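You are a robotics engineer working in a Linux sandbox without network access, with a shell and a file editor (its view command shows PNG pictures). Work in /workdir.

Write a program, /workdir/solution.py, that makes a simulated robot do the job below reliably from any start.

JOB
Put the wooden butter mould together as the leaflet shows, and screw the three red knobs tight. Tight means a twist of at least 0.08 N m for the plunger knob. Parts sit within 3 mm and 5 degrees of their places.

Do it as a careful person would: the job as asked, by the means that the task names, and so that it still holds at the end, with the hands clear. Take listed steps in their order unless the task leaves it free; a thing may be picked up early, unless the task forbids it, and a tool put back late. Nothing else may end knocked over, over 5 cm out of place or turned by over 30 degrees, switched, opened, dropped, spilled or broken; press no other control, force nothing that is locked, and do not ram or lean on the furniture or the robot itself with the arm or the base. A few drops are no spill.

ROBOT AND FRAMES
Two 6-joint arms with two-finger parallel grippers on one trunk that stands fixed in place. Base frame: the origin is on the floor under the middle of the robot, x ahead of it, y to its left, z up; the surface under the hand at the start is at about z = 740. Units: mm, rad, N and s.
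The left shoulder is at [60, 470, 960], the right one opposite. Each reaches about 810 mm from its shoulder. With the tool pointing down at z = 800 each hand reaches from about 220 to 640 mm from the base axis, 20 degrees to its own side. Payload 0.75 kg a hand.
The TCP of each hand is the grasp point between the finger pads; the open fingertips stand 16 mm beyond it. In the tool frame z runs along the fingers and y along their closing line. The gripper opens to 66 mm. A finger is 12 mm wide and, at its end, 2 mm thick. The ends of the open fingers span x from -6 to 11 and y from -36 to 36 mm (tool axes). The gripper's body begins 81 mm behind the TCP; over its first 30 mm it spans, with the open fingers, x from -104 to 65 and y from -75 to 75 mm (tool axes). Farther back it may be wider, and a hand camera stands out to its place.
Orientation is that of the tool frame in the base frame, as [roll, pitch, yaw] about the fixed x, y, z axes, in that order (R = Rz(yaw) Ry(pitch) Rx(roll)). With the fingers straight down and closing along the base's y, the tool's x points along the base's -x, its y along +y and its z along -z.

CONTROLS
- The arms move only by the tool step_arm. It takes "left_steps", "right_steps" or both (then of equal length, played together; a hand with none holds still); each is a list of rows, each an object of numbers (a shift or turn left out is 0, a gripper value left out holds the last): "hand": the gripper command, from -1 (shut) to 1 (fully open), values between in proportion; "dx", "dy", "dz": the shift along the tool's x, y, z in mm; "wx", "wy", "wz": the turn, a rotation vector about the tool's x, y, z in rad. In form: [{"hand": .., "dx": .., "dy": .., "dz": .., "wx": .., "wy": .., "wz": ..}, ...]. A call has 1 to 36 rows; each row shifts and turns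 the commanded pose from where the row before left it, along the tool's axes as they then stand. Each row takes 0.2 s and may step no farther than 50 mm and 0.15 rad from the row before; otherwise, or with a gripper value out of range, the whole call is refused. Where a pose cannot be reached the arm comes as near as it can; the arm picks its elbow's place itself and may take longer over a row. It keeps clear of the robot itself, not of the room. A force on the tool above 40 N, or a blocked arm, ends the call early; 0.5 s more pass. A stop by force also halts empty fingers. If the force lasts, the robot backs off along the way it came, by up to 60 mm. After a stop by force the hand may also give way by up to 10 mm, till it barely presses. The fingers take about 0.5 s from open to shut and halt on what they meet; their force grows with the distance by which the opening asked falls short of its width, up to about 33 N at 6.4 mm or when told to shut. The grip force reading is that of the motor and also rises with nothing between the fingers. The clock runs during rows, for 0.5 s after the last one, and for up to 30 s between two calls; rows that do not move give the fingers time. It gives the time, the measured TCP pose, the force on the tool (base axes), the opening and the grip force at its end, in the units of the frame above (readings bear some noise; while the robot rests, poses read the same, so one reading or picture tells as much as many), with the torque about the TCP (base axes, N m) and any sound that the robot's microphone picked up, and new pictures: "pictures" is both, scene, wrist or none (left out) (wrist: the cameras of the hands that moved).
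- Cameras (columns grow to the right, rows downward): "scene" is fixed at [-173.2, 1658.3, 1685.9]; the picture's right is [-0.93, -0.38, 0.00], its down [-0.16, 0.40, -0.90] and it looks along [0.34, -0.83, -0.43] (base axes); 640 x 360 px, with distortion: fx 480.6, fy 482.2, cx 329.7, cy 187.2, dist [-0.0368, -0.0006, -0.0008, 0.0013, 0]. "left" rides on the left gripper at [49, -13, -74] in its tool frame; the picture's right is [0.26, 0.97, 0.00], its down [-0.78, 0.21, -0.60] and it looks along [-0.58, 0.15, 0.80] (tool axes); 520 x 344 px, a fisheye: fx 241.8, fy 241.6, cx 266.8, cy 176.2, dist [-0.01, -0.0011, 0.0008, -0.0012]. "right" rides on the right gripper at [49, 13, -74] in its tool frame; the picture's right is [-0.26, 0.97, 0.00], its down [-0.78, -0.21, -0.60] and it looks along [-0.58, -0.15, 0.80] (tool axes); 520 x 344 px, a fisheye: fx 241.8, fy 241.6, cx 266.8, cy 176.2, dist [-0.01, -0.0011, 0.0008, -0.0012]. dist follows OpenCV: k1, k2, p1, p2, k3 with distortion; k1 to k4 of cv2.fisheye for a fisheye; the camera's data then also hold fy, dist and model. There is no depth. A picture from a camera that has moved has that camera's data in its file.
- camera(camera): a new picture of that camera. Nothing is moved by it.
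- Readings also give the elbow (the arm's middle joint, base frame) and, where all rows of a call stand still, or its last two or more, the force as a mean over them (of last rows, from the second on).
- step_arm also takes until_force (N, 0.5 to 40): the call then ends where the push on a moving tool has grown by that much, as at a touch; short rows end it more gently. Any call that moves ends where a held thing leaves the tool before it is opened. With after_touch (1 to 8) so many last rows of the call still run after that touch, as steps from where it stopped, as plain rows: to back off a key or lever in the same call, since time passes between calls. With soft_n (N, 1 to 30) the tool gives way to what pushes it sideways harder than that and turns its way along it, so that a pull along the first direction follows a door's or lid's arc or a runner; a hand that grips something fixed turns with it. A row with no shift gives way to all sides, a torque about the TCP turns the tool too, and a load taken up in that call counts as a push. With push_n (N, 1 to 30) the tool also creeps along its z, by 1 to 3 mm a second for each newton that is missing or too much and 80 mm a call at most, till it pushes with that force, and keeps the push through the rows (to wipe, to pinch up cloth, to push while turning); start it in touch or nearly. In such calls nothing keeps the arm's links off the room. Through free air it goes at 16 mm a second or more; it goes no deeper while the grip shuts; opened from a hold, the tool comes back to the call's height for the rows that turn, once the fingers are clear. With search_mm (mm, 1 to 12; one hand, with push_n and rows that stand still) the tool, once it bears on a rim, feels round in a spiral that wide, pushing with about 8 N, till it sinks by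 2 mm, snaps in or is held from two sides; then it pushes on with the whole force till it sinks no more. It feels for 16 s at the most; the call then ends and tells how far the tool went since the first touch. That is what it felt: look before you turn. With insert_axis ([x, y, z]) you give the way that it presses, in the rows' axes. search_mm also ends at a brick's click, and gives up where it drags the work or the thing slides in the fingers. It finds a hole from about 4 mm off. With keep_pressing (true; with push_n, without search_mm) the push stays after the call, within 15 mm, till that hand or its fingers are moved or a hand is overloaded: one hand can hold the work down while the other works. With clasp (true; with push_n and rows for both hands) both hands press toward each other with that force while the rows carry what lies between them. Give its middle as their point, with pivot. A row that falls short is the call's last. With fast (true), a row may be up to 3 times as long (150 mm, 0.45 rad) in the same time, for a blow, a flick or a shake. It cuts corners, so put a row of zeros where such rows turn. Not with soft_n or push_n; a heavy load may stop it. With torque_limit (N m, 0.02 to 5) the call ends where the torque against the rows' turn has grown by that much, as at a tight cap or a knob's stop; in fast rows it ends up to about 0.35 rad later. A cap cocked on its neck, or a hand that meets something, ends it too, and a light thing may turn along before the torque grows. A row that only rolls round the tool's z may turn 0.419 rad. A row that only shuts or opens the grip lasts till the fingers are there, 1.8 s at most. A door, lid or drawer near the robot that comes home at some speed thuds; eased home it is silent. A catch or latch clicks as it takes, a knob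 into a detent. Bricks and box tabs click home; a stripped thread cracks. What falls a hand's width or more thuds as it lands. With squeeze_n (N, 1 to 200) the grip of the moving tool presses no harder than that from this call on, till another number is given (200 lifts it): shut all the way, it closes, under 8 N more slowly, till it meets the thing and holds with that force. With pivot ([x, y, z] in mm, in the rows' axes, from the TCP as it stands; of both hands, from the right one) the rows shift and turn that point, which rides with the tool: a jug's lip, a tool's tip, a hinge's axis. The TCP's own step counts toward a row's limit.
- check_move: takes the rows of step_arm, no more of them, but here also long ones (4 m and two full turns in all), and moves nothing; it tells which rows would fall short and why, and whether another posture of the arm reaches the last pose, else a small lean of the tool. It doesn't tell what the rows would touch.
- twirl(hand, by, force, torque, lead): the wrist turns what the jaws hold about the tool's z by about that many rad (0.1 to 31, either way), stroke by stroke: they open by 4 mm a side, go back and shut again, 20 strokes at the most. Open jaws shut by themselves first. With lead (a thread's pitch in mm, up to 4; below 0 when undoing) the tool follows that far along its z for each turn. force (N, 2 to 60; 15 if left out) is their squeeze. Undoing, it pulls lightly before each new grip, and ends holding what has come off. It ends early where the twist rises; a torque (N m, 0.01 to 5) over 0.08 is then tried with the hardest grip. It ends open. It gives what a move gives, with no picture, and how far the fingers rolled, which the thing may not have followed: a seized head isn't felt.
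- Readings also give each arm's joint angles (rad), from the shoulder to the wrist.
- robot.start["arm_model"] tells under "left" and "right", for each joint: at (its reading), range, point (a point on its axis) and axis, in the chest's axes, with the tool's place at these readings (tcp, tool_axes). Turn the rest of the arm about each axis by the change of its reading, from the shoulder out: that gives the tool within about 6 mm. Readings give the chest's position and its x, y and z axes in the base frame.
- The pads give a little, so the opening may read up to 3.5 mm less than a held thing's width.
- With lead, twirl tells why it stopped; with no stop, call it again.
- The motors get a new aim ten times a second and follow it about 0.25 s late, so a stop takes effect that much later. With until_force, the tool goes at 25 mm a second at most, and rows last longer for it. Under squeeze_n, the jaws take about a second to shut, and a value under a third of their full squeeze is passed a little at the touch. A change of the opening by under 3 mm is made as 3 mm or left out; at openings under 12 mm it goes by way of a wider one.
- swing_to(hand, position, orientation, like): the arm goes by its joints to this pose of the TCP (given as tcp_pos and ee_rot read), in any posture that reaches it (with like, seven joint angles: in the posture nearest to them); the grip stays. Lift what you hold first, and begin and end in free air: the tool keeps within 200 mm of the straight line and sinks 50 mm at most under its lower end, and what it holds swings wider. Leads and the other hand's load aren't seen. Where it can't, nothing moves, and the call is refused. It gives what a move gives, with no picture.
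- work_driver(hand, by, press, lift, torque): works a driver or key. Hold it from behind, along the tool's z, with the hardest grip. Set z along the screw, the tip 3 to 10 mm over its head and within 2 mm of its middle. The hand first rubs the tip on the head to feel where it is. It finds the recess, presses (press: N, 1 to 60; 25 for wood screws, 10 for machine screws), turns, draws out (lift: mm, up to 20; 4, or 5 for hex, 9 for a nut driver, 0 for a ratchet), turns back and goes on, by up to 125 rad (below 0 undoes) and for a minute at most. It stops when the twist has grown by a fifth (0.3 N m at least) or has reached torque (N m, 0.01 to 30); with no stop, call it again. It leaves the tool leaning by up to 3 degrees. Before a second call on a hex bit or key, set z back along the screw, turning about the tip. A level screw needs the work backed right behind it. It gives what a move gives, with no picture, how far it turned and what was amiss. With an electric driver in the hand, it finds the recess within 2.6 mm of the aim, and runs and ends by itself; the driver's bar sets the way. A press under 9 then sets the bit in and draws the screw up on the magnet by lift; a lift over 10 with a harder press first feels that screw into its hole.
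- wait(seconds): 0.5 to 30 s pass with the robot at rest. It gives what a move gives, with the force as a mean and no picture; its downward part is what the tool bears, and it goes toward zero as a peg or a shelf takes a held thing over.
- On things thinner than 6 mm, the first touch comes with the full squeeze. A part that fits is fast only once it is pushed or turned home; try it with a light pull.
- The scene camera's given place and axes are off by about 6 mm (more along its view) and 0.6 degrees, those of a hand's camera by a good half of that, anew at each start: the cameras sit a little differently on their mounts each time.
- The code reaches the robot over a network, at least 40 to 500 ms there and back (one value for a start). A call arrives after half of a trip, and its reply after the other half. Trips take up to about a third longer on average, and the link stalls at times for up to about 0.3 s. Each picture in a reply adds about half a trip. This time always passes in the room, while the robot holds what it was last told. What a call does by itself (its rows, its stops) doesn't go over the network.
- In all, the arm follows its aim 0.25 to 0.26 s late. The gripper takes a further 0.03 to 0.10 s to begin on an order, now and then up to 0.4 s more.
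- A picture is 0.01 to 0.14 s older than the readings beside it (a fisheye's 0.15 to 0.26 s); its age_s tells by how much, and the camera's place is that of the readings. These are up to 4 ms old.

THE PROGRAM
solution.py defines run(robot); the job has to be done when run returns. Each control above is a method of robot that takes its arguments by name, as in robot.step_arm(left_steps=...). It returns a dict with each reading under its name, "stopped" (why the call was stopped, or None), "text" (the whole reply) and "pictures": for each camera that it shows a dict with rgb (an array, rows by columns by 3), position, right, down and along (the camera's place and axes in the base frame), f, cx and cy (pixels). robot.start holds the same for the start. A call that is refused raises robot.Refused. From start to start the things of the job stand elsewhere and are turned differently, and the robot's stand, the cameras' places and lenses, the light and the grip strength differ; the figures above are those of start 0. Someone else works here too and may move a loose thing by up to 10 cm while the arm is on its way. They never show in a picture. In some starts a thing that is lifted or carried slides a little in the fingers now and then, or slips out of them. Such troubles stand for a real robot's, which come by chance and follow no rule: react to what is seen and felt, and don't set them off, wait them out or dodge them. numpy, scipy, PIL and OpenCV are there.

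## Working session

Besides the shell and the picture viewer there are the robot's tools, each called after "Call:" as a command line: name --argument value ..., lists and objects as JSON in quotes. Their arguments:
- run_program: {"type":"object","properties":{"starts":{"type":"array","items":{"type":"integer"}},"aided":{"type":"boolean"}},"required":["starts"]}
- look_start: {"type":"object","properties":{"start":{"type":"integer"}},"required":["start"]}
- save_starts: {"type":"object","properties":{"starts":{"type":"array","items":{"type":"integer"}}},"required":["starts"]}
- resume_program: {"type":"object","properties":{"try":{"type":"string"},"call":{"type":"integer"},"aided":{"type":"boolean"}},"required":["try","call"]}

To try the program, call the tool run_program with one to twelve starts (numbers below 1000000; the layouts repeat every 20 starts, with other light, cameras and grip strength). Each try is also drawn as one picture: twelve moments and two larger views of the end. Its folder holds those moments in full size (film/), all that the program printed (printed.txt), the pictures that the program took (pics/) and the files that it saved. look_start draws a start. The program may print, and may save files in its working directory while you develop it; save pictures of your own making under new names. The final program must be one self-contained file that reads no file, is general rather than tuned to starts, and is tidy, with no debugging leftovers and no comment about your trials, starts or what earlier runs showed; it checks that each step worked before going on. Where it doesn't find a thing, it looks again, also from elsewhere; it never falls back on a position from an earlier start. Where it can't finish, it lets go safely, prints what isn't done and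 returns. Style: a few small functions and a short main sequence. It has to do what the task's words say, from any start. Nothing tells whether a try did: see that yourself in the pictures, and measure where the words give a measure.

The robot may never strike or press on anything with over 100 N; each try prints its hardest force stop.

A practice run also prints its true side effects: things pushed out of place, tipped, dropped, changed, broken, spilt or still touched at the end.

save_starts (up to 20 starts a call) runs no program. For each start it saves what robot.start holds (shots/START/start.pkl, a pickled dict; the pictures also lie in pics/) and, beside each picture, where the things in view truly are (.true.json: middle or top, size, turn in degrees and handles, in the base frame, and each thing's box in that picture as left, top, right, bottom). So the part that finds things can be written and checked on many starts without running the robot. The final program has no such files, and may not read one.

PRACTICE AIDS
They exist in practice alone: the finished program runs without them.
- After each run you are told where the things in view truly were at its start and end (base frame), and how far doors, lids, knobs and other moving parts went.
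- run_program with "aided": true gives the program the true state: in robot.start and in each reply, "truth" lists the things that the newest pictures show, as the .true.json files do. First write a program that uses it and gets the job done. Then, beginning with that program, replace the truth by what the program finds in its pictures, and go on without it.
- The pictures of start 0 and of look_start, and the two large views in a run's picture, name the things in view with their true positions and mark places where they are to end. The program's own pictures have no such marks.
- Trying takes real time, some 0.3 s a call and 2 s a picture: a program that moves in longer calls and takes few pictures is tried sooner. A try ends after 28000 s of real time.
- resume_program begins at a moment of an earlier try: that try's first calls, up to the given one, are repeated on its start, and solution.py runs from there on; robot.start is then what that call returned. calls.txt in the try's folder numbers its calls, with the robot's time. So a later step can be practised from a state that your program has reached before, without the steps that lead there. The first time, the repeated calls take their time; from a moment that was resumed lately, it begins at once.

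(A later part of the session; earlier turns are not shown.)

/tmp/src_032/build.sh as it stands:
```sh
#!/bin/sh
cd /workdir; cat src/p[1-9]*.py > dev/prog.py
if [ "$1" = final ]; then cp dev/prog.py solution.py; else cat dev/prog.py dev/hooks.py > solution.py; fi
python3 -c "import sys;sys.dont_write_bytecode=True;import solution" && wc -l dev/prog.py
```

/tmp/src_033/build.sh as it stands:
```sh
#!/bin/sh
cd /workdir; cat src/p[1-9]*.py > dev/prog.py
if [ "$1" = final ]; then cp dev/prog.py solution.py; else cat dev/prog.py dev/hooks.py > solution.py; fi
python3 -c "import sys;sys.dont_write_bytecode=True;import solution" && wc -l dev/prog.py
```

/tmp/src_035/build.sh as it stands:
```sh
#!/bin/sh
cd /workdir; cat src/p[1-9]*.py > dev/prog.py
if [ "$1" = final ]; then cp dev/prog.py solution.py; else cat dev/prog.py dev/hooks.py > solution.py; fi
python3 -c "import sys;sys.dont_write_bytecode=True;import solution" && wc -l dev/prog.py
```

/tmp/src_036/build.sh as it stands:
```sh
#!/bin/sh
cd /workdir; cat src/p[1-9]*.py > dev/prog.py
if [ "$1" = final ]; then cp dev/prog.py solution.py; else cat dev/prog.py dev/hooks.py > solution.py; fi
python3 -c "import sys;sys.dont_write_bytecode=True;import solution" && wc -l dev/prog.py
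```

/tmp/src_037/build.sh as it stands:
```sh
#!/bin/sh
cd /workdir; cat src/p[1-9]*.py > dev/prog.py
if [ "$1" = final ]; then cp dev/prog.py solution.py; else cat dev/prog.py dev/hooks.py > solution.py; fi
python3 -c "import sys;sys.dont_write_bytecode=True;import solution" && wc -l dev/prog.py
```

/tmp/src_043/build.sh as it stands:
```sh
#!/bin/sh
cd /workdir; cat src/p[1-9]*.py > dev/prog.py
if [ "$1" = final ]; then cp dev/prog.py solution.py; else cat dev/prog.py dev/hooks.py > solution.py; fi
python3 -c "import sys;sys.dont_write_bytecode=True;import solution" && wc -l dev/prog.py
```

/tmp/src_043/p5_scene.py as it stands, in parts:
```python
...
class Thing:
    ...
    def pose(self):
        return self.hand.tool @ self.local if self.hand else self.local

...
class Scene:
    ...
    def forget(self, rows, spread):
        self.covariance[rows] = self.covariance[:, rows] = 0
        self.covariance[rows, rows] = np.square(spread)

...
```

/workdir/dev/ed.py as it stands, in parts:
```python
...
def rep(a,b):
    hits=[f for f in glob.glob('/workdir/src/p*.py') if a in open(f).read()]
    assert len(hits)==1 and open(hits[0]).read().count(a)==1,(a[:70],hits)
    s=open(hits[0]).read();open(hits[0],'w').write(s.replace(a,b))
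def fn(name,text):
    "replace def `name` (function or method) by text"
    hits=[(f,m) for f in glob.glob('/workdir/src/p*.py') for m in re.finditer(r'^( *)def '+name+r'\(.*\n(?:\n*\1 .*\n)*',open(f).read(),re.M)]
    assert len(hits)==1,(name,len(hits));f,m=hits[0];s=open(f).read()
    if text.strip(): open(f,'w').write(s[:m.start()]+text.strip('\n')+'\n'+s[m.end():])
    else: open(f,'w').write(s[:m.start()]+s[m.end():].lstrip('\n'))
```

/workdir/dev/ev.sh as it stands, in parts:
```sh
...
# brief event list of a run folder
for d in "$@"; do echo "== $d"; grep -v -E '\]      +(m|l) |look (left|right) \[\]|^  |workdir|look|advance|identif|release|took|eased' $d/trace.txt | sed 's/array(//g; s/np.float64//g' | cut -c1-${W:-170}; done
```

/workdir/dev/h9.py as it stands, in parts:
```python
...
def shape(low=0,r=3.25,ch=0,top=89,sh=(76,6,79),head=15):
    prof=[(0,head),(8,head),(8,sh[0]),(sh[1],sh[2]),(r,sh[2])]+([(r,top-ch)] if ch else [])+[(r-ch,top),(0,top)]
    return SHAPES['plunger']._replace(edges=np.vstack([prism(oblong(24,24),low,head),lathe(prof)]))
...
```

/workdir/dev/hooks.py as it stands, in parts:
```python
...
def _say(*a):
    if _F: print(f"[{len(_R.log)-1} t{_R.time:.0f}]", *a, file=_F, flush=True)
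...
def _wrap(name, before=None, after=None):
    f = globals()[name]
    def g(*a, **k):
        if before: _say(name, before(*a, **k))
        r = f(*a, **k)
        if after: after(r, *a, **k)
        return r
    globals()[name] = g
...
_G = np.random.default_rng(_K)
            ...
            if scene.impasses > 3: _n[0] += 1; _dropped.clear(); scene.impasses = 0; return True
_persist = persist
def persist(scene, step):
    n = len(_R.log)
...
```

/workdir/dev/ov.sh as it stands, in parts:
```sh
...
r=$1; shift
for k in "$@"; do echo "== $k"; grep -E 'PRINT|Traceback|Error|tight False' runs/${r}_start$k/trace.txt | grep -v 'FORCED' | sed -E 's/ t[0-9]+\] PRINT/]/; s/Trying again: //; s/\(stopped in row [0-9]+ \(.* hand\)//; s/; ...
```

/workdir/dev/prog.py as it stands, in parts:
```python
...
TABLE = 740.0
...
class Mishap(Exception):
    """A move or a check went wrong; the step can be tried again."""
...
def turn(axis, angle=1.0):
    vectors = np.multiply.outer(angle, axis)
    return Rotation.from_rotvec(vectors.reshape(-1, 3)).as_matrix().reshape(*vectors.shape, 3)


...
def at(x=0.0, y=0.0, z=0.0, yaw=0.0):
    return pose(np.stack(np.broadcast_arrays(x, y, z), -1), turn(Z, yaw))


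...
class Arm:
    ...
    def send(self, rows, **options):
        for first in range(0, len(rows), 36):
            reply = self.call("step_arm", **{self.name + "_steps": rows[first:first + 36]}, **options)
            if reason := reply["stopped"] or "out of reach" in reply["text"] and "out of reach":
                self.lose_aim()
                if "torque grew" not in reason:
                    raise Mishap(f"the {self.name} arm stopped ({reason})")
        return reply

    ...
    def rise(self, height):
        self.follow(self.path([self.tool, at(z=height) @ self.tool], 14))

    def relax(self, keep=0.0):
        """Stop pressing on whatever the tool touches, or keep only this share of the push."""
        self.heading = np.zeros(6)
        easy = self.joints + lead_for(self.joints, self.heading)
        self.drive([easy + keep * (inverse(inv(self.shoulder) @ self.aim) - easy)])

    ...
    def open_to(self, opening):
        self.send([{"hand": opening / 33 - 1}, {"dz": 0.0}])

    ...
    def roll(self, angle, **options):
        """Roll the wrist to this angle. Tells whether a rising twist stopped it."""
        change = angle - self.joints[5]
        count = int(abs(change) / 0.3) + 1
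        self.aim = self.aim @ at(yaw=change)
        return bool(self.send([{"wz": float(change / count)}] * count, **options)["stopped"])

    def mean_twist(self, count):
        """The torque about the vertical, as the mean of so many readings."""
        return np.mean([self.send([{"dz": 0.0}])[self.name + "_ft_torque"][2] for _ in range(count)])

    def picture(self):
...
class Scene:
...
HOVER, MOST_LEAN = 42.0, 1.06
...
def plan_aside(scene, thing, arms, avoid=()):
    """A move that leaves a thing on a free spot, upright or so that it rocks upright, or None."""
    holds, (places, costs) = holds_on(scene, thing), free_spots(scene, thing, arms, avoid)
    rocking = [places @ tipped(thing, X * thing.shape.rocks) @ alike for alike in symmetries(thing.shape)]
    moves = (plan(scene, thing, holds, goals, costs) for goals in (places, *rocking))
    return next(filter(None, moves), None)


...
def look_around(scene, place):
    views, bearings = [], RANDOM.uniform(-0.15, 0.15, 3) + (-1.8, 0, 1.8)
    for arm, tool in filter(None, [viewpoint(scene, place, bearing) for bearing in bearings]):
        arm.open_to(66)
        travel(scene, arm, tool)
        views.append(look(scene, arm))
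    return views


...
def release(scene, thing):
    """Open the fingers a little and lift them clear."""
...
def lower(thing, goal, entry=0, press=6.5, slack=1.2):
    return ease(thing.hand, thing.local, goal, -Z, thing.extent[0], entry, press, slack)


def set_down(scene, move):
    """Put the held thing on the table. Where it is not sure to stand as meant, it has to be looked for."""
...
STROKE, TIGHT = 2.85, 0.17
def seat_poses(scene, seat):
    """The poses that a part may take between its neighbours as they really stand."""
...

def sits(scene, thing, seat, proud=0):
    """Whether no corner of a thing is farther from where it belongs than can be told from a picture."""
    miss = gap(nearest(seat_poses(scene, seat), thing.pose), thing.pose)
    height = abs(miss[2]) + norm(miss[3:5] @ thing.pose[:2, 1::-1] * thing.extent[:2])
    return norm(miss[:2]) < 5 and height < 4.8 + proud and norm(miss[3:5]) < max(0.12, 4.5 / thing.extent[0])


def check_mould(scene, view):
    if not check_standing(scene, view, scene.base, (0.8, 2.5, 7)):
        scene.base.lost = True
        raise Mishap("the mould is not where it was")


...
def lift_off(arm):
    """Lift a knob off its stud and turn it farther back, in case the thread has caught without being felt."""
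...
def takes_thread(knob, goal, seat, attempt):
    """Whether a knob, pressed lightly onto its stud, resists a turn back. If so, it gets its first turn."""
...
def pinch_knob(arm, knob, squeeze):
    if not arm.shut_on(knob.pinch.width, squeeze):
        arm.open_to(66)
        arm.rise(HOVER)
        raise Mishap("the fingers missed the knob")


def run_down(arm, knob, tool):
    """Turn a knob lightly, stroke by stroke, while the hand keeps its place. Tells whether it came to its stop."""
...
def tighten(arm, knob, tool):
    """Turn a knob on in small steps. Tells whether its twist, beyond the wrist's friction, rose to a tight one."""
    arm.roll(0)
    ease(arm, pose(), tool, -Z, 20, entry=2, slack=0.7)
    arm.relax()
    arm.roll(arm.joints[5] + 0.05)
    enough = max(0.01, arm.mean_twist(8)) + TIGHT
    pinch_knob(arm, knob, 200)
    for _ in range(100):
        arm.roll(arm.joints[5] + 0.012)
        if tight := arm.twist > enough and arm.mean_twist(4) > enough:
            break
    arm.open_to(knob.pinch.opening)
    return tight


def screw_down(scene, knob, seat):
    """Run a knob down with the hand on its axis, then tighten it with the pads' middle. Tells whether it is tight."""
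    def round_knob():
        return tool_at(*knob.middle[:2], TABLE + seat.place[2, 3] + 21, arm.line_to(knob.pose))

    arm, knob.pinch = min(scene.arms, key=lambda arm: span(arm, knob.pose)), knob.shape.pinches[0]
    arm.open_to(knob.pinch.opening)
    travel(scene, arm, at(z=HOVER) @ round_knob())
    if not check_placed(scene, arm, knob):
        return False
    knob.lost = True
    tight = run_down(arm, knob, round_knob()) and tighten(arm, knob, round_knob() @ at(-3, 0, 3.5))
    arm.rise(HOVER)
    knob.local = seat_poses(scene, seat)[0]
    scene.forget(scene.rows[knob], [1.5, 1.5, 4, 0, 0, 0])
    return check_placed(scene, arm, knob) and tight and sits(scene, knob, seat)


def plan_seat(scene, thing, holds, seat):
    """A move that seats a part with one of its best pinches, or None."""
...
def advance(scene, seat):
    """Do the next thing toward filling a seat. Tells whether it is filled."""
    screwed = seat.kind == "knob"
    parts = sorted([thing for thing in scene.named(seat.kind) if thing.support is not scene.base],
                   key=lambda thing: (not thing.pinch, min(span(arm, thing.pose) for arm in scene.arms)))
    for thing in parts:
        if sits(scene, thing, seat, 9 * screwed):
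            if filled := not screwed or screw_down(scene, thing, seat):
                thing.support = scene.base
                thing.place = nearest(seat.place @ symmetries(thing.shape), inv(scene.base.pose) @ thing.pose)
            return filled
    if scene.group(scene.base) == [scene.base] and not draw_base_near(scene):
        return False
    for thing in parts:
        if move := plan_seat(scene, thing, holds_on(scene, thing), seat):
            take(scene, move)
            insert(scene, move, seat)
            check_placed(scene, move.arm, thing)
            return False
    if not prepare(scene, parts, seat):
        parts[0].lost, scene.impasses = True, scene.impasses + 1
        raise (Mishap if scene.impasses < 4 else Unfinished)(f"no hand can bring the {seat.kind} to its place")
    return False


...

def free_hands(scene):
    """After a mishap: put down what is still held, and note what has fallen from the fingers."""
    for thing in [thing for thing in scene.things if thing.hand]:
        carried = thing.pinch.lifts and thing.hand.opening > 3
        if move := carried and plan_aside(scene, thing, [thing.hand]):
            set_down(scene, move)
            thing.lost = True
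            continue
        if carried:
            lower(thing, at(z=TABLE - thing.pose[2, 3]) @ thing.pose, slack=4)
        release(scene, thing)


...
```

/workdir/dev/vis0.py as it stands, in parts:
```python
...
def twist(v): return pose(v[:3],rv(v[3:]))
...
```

```bash
cd /workdir/src; PYTHONPATH=../dev python3 - <<'E'
from ed import *
rep('''                if "torque grew" not in reason:
                    raise Mishap(f"the {self.name} arm stopped ({reason})")
''','''                raise Mishap(f"the {self.name} arm stopped ({reason})")
''')
rep('''        """Roll the wrist to this angle. Tells whether a rising twist stopped it."""''',
    '''        """Roll the wrist to this angle. Tells whether it was stopped, as by a rising twist."""''')
rep('''        return bool(self.send([{"wz": float(change / count)}] * count, **options)["stopped"])
''','''        try:
            self.send([{"wz": float(change / count)}] * count, **options)
        except Mishap:
            return True
        return False
''')
rep('''def check_mould(scene, view):''','''def on_stud(scene, knob, seat):
    """Whether a knob's middle is where only the stud can bear it."""
    x, y, z = knob.middle - seat_poses(scene, seat)[0, :3, 3]
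    return np.hypot(x, y) < 9 and 0 < z < 35


def check_mould(scene, view):''')
rep('''        arm.open_to(66)
        arm.rise(HOVER)
        raise Mishap("the fingers missed the knob")''','''        raise Mishap("the fingers missed the knob")''')
rep('''        if tight := arm.twist > enough and arm.mean_twist(4) > enough:
            break
    arm.open_to(knob.pinch.opening)
    return tight
''','''        if arm.twist > enough and arm.mean_twist(4) > enough:
            return True
    return False
''')
rep('''knob.shape.pinches[0]
    arm.open_to(knob.pinch.opening)
''','''knob.shape.pinches[0]
    knob.local = pose(knob.middle - knob.extent * Z / 2)
    arm.open_to(knob.pinch.opening)
''')
rep('''    knob.lost = True
    tight = run_down(arm, knob, round_knob()) and tighten(arm, knob, round_knob() @ at(-3, 0, 3.5))
    arm.rise(HOVER)
    knob.local = seat_poses(scene, seat)[0]
    scene.forget(scene.rows[knob], [1.5, 1.5, 4, 0, 0, 0])
''','''    try:
        tight = run_down(arm, knob, round_knob()) and tighten(arm, knob, round_knob() @ at(-3, 0, 3.5))
    finally:
        knob.local = seat_poses(scene, seat)[0]
        scene.forget(scene.rows[knob], [1.5, 1.5, 4, 0, 0, 0])
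        arm.open_to(knob.pinch.opening)
        arm.rise(HOVER)
''')
rep('def sits(scene, thing, seat, proud=0):','def sits(scene, thing, seat):')
rep('height < 4.8 + proud and','height < 4.8 and')
rep('        if sits(scene, thing, seat, 9 * screwed):','        if (on_stud if screwed else sits)(scene, thing, seat):')
fn('free_hands','''def carried(thing):
    return bool(thing.hand) and thing.pinch.lifts and thing.hand.opening > 3


def free_hands(scene):
    """After a mishap: put what is still held on a free spot, or else on what is beneath it, and let go."""
    for thing in [thing for thing in scene.things if thing.hand]:
        with suppress(Mishap):
            if move := carried(thing) and plan_aside(scene, thing, [thing.hand]):
                set_down(scene, move)
        with suppress(Mishap):
            if carried(thing):
                lower(thing, at(z=TABLE - thing.pose[2, 3]) @ thing.pose, slack=4)
        if thing.hand:
            release(scene, thing)
        thing.lost = True
''')
E
cd ..; sed -n 7,36p src/p5_scene.py; grep -n -A22 "    def forget" src/p5_scene.py | head -50; cat runs/0[234]*_start*/trace.txt | grep "PRINT Trying" | sed -E 's/.*again: //; s/row [0-9]+//; s/(left|right)//g; s/at [0-9]+ N.*//; s/; the comm.*//' | cut -c1-80 | grep -v FORCED | sort | uniq -c | sort -rn | head -24
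```

```text
class Thing:
    """A thing whose local pose is given from the hand that holds it, or else in the base frame."""

    def __init__(self, name, local, support=None, shape=None):
        self.name, self.local, self.support, self.hand = name, local, support, None
        self.shape = shape or SHAPES[name]
        self.boxes = np.array(self.shape.boxes, float).reshape(-1, 2, 3)
        self.extent = self.boxes[:, 1].max(0, initial=0)
        self.place, self.play = local, flat(1, 1 / 80)
        self.pinch, self.lost = None, True

    @property
    def pose(self):
        return self.hand.tool @ self.local if self.hand else self.local

    @property
    def middle(self):
        return apply(self.pose, self.extent * Z / 2)[0]

    @property
    def upright(self):
        return self.pose[2, 2] > 0.98

    def points(self, place):
        return apply(place, self.shape.edges[:, 0])

    def correct(self, step):
        self.local = moved(self.local, step)


55:    def forget(self, rows, spread):
56-        self.covariance[rows] = self.covariance[:, rows] = 0
57-        self.covariance[rows, rows] = np.square(spread)
58-
59-    def add(self, name, local, support=None):
60-        self.things.append(Thing(name, local, support))
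61-        self.enter(self.things[-1], np.zeros(6))
62-        return self.things[-1]
63-
64-    @property
65-    def base(self):
66-        return self.named("base")[0]
67-
68-    def named(self, *names):
69-        return [thing for thing in self.things if thing.name in names]
70-
71-    def group(self, thing):
72-        """A thing and all that it bears."""
73-        return [thing] + [other for other in self.things if other.support is thing]
74-
75-    def known(self, *but):
76-        return [thing for thing in self.things if thing not in but and not thing.lost]
77-
     24 the knob is not where it was.
     21 the  arm stopped (stopped in  ( hand): the held thing  the tool
     15 the knob sits askew in the fingers.
     14 the side does not go in.
     12 the plunger is not where it was.
      8 the side sits askew in the fingers.
      6 the mould is not where it was.
      6 the knob lies the other way round.
      6 the knob does not go in.
      4 the base is not where it was.
      3 the fingers missed the knob.
      3 the  arm stopped (out of reach).
      2 the yoke is not where it was.
      2 the plunger is not seen in the fingers.
      2 the plunger does not go in.
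      2 the fingers missed the yoke.
      2 the end is not where it was.
      2 the  arm stopped (stopped in  ( hand): the force on the tool passed its limit 
      1 the yoke sits askew in the fingers.
      1 the yoke does not go in.
      1 the side is not seen in the fingers.
      1 the  hand has no free way.
      1 no hand can bring the knob to its place.
      1 no hand can bring the end to its place.
```

```bash
cd /workdir/src; PYTHONPATH=../dev python3 - <<'E'
from ed import *
fn('takes_thread', '''def takes_thread(knob, goal, seat, attempt):
    """Whether a knob, pressed lightly onto its stud, resists a turn back. If so, it gets its first turn."""
    arm = knob.hand
    with suppress(Mishap):
        entered = lower(knob, goal, seat.entry, 5.5, 0.5) < 11.5
        arm.relax(0.5)
        if entered and arm.roll(max(arm.joints[5] - 1.2, -STROKE), torque_limit=0.07):
            arm.relax()
            arm.roll(STROKE, torque_limit=0.15)
            knob.local = inv(arm.tool) @ at(z=7) @ goal
            return True
    lift_off(arm)
    return False
''')
E
cd ..; python3 - <<'E'
s=open('dev/hooks.py').read()
s=s.replace('_persist = persist\n','''_wrap('on_stud', after=lambda r, s, t, seat: norm(t.pose[:2, 3] - s.things[0].pose[:2, 3]) < 110 and _say('  on_stud', r, t.middle - seat_poses(s, seat)[0, :3, 3], 'up', t.pose[:3, 2]))
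if 2900 <= _K < 3000:
    take = _take; _pk0, _cnt = pinch_knob, {}
    def pinch_knob(arm, knob, squeeze):
        _pk0(arm, knob, squeeze); _cnt[knob] = _cnt.get(knob, _G.integers(1, 9)) - 1
        if _cnt[knob] == 0:
            knob.lost = _G.random() < .6; raise Mishap(f'DRILL lost {knob.lost}')
_persist = persist
''')
open('dev/hooks.py','w').write(s)
E
src/build.sh; cat dev/fk.sh; (timeout 560 dev/fk.sh 9 18 2>&1 | tail -6 | cut -c1-200)
```

```text
1864 dev/prog.py
#!/bin/bash
cd /workdir/dev; printf '%s\n' "$@" | xargs -P2 -n2 python3 fake.py 2>/tmp/fk.err | sort -n > /tmp/fk.out; head -20 /tmp/fk.err | cut -c1-150
echo clean: $(grep -v '!' /tmp/fk.out | grep -c 'OK$') of $(wc -l < /tmp/fk.out); grep -E '!|FAIL' /tmp/fk.out | cut -c1-${W:-330} | head -14
clean: 2 of 2
```

Call:
run_program --starts '[2909,2918,2902,2905]' --aided true

```text
start 2909: the program ran to its end; ended at 2122 s after 1397 calls; force stops 0; side effects: none; picture: runs/045_start2909/film.png
truly, at the start (base frame, mm): mould base middle [509.0, 35.0, 751.0], turned -88.0 degrees; mould side middle [455.0, 352.0, 776.0], turned -67.0 degrees; mould side middle [493.0, 369.0, 776.0], turned -67.0 degrees; mould divider middle [458.0, -192.0, 772.0], turned -96.0 degrees; mould divider middle [501.0, -197.0, 772.0], turned -96.0 degrees; mould end middle [545.0, -201.0, 788.0], turned -96.0 degrees; mould end middle [589.0, -206.0, 788.0], turned -96.0 degrees; butter plunger middle [701.0, 430.0, 785.0], turned -50.0 degrees; butter plunger middle [647.0, 236.0, 785.0], turned -114.0 degrees; butter plunger middle [346.0, 48.0, 785.0], turned -9.0 degrees; mould yoke middle [638.0, 64.0, 746.0], turned -101.0 degrees; plunger knob middle [331.0, -344.0, 753.0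], turned 175.0 degrees; plunger knob middle [510.0, -358.0, 753.0], turned 82.0 degrees; plunger knob middle [663.0, -151.0, 753.0], turned 87.0 degrees; short draining rack middle [523.0, -199.0, 750.0], turned -96.0 degrees; long draining rack middle [474.0, 360.0, 750.0], turned -67.0 degrees
truly, at the end (base frame, mm): mould base middle [328.0, -32.0, 751.0], turned -89.0 degrees; mould side middle [359.0, -30.0, 784.0], turned -89.0 degrees; mould side middle [296.0, -32.0, 784.0], turned -89.0 degrees; mould divider middle [328.0, -62.0, 787.0], turned -179.0 degrees; mould divider middle [327.0, 1.0, 788.0], turned -179.0 degrees; mould end middle [330.0, -124.0, 803.0], turned -179.0 degrees; mould end middle [326.0, 62.0, 803.0], turned -179.0 degrees; butter plunger middle [328.0, -31.0, 808.0], turned -92.0 degrees; butter plunger middle [326.0, 32.0, 808.0], turned -179.0 degrees; mould yoke middle [327.0, -30.0, 832.0], turned -89.0 degrees; plunger knob middle [329.0, -93.0, 855.0], turned -133.0 degrees; plunger knob middle [326.0, 32.0, 855.0], turned 128.0 degrees; plunger knob middle [328.0, -31.0, 855.0], turned 173.0 degrees; long draining rack middle [474.0, 360.0, 750.0], turned -67.0 degrees; short draining rack middle [522.0, -199.0, 750.0], turned -96.0 degrees

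start 2918: the program ran to its end; ended at 2298 s after 1513 calls; force stops 0; side effects: none; picture: runs/045_start2918/film.png
truly, at the start (base frame, mm): mould base middle [511.0, 47.0, 751.0], turned -91.0 degrees; mould side middle [503.0, 376.0, 776.0], turned -92.0 degrees; mould side middle [545.0, 375.0, 776.0], turned -92.0 degrees; mould divider middle [539.0, -187.0, 772.0], turned -99.0 degrees; mould divider middle [582.0, -194.0, 772.0], turned -99.0 degrees; mould end middle [626.0, -200.0, 788.0], turned -99.0 degrees; mould end middle [669.0, -207.0, 788.0], turned -99.0 degrees; butter plunger middle [622.0, 464.0, 785.0], turned 80.0 degrees; butter plunger middle [245.0, 135.0, 785.0], turned -69.0 degrees; butter plunger middle [332.0, 65.0, 785.0], turned -55.0 degrees; mould yoke middle [659.0, 133.0, 746.0], turned -82.0 degrees; plunger knob middle [437.0, -451.0, 753.0], turned -74.0 degrees; plunger knob middle [322.0, -36.0, 753.0], turned -175.0 degrees; plunger knob middle [468.0, -188.0, 753.0], turned 110.0 degrees; short draining rack middle [604.0, -197.0, 750.0], turned -99.0 degrees; long draining rack middle [524.0, 376.0, 750.0], turned -92.0 degrees
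truly, at the end (base frame, mm): mould base middle [325.0, -37.0, 751.0], turned -76.0 degrees; mould side middle [355.0, -29.0, 784.0], turned -76.0 degrees; mould side middle [294.0, -44.0, 784.0], turned -76.0 degrees; mould divider middle [332.0, -67.0, 787.0], turned -166.0 degrees; mould divider middle [317.0, -6.0, 788.0], turned -166.0 degrees; mould end middle [347.0, -127.0, 803.0], turned -166.0 degrees; mould end middle [302.0, 54.0, 803.0], turned 14.0 degrees; butter plunger middle [325.0, -36.0, 808.0], turned 11.0 degrees; butter plunger middle [310.0, 24.0, 808.0], turned -76.0 degrees; butter plunger middle [340.0, -96.0, 808.0], turned -76.0 degrees; mould yoke middle [324.0, -36.0, 832.0], turned -76.0 degrees; plunger knob middle [310.0, 24.0, 855.0], turned -23.0 degrees; plunger knob middle [340.0, -96.0, 855.0], turned 170.0 degrees; plunger knob middle [325.0, -36.0, 855.0], turned 167.0 degrees; long draining rack middle [523.0, 376.0, 750.0], turned -92.0 degrees

start 2902: the program ran to its end; ended at 1807 s after 1392 calls; force stops 0; side effects: none; picture: runs/045_start2902/film.png
truly, at the start (base frame, mm): mould base middle [509.0, 20.0, 751.0], turned 179.0 degrees; mould side middle [481.0, 299.0, 776.0], turned -84.0 degrees; mould side middle [522.0, 303.0, 776.0], turned -84.0 degrees; mould divider middle [364.0, -269.0, 772.0], turned -104.0 degrees; mould divider middle [406.0, -280.0, 772.0], turned -104.0 degrees; mould end middle [449.0, -291.0, 788.0], turned -104.0 degrees; mould end middle [492.0, -302.0, 788.0], turned -104.0 degrees; butter plunger middle [697.0, 281.0, 785.0], turned -21.0 degrees; butter plunger middle [300.0, 218.0, 785.0], turned -53.0 degrees; butter plunger middle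 [412.0, -137.0, 785.0], turned -68.0 degrees; mould yoke middle [684.0, -328.0, 746.0], turned 86.0 degrees; plunger knob middle [295.0, -361.0, 753.0], turned 101.0 degrees; plunger knob middle [647.0, -142.0, 753.0], turned -31.0 degrees; plunger knob middle [575.0, -386.0, 753.0], turned 171.0 degrees; short draining rack middle [428.0, -286.0, 750.0], turned -104.0 degrees; long draining rack middle [502.0, 301.0, 750.0], turned -84.0 degrees
truly, at the end (base frame, mm): mould base middle [333.0, -17.0, 751.0], turned 179.0 degrees; mould side middle [332.0, -49.0, 784.0], turned 179.0 degrees; mould side middle [334.0, 14.0, 784.0], turned -1.0 degrees; mould divider middle [302.0, -17.0, 788.0], turned -92.0 degrees; mould divider middle [365.0, -18.0, 787.0], turned -92.0 degrees; mould end middle [241.0, -15.0, 803.0], turned -92.0 degrees; mould end middle [426.0, -19.0, 803.0], turned -92.0 degrees; butter plunger middle [333.0, -17.0, 808.0], turned -95.0 degrees; butter plunger middle [271.0, -16.0, 808.0], turned -2.0 degrees; butter plunger middle [395.0, -19.0, 808.0], turned -92.0 degrees; mould yoke middle [333.0, -17.0, 832.0], turned -2.0 degrees; plunger knob middle [271.0, -16.0, 855.0], turned 111.0 degrees; plunger knob middle [333.0, -17.0, 855.0], turned -30.0 degrees; plunger knob middle [395.0, -19.0, 855.0], turned -132.0 degrees; short draining rack middle [428.0, -285.0, 750.0], turned -104.0 degrees; long draining rack middle [502.0, 301.0, 750.0], turned -84.0 degrees

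start 2905: the program ran to its end; ended at 1875 s after 1268 calls; force stops 0; side effects: none; picture: runs/045_start2905/film.png
truly, at the start (base frame, mm): mould base middle [446.0, 96.0, 751.0], turned 170.0 degrees; mould side middle [544.0, 376.0, 776.0], turned -91.0 degrees; mould side middle [586.0, 375.0, 776.0], turned -91.0 degrees; mould divider middle [435.0, -189.0, 772.0], turned -66.0 degrees; mould divider middle [475.0, -171.0, 772.0], turned -66.0 degrees; mould end middle [515.0, -153.0, 788.0], turned -66.0 degrees; mould end middle [555.0, -135.0, 788.0], turned -66.0 degrees; butter plunger middle [708.0, 459.0, 785.0], turned -14.0 degrees; butter plunger middle [351.0, 325.0, 785.0], turned 66.0 degrees; butter plunger middle [441.0, 241.0, 785.0], turned 79.0 degrees; mould yoke middle [655.0, -109.0, 746.0], turned -84.0 degrees; plunger knob middle [519.0, -333.0, 753.0], turned 67.0 degrees; plunger knob middle [582.0, -379.0, 753.0], turned 177.0 degrees; plunger knob middle [450.0, -293.0, 753.0], turned 106.0 degrees; short draining rack middle [495.0, -162.0, 750.0], turned -66.0 degrees
truly, at the end (base frame, mm): mould base middle [331.0, -14.0, 751.0], turned 179.0 degrees; mould side middle [331.0, -45.0, 784.0], turned -1.0 degrees; mould side middle [332.0, 18.0, 784.0], turned -1.0 degrees; mould divider middle [300.0, -13.0, 788.0], turned -91.0 degrees; mould divider middle [363.0, -14.0, 788.0], turned -91.0 degrees; mould end middle [239.0, -12.0, 803.0], turned -91.0 degrees; mould end middle [425.0, -16.0, 803.0], turned -91.0 degrees; butter plunger middle [332.0, -14.0, 808.0], turned -95.0 degrees; butter plunger middle [270.0, -13.0, 808.0], turned 89.0 degrees; butter plunger middle [394.0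, -16.0, 808.0], turned 89.0 degrees; mould yoke middle [331.0, -14.0, 832.0], turned -1.0 degrees; plunger knob middle [394.0, -16.0, 855.0], turned -152.0 degrees; plunger knob middle [332.0, -14.0, 855.0], turned -150.0 degrees; plunger knob middle [270.0, -13.0, 855.0], turned 94.0 degrees; long draining rack middle [565.0, 375.0, 750.0], turned -91.0 degrees
```

```bash
cd /workdir; for k in 2909 2918 2902 2905; do echo "== $k"; grep -E "PRINT|Traceback|tight |on_stud True|locate knob" runs/045_start$k/trace.txt | sed -E 's/ t[0-9]+\]/]/; s/PRINT Trying again: //; s/ +/ /g; s/on_stud True/ON/; s/\(stopped in row.*hand\)//; s/; the comm.*//' | cut -c1-75 | tr '\n' ' '; echo; done
```

```text
== 2909
[766] the knob sits askew in the fingers. [780] locate knob [857] ON [-0.13 0.35 20.02] up [-0.01 0.01 1. ] [898] DRILL lost True. [898] locate knob [936] ON [-0.15 -0.4 13.54] up [-0. 0. 1.] [1007] tight True [1074] ON [-0.49 -0.26 19.48] up [0.01 0.01 1. ] [1112] DRILL lost False. [1112] ON [ 0. 0. 13.] up [-0. 0. 1.] [1198] tight True [1283] ON [-0.39 0.47 19.88] up [-0.01 -0. 1. ] [1317] DRILL lost False. [1317] ON [ 0. 0. 13.] up [-0. 0. 1.] [1390] tight True [1393] PRINT The mould is together and its knobs are tight. 
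== 2918
[846] ON [-0.16 0.88 20.41] up [-0.01 0. 1. ] [891] DRILL lost False. [891] ON [ 0. 0. 13.] up [0. 0. 1.] [943] tight True [998] ON [ 0.08 -0.73 20.27] up [-0.01 -0.01 1. ] [1047] DRILL lost True. [1047] locate knob [1085] ON [-0.42 -1.38 12.69] up [ 0. -0. 1.] [1138] tight True [1151] the knob is not where it was. [1151] locate knob [1238] the knob sits askew in the fingers. [1253] locate knob [1346] ON [-0.53 0.44 20.13] up [-0.01 -0. 1. ] [1370] DRILL lost True. [1370] locate knob [1429] ON [-0.71 0.58 20.01] up [-0. -0. 1.] [1506] tight True [1509] PRINT The mould is together and its knobs are tight. 
== 2902
[751] ON [-0.13 0.39 20.23] up [-0.01 -0.01 1. ] [780] DRILL lost False. [780] ON [ 0. 0. 13.] up [-0. -0. 1.] [888] tight True [947] ON [-0.28 0.07 19.97] up [-0.01 -0.01 1. ] [977] DRILL lost True. [977] locate knob [1016] ON [-1.14 -1.07 16.82] up [0. 0. 1.] [1133] tight True [1212] ON [ 0.15 -0.03 20.01] up [-0. -0.01 1. ] [1258] DRILL lost True. [1258] locate knob [1311] ON [ 2.67 -0.55 12.55] up [-0. 0. 1.] [1385] tight True [1388] PRINT The mould is together and its knobs are tight. 
== 2905
[696] ON [-0.37 0.34 19.96] up [-0.01 0. 1. ] [737] DRILL lost True. [737] locate knob [775] ON [-0.87 0.15 14.26] up [-0. 0. 1.] [833] tight True [874] ON [ 0.37 0.17 19.71] up [-0. -0. 1.] [894] DRILL lost True. [894] locate knob [933] ON [ 0.53 -0.83 19.44] up [-0. 0.01 1. ] [1041] tight True [1107] ON [-0.92 -0.48 19.96] up [-0. -0.01 1. ] [1148] DRILL lost True. [1148] locate knob [1202] ON [-0.77 0.27 14.53] up [ 0. -0. 1.] [1261] tight True [1264] PRINT The mould is together and its knobs are tight. 
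```

```bash
cd /workdir; src/build.sh final; cmp solution.py dev/prog.py && cp solution.py dev/final_046.py; rm -rf /tmp/src_046; cp -r src /tmp/src_046; awk 'length>120' solution.py | wc -l; grep -c -E "_say|_wrap|truth|pickle|DRILL" solution.py; python3 -m pyflakes solution.py 2>&1 | head -5
```

```text
1864 dev/prog.py
0
0
python3.13: No module named pyflakes
```

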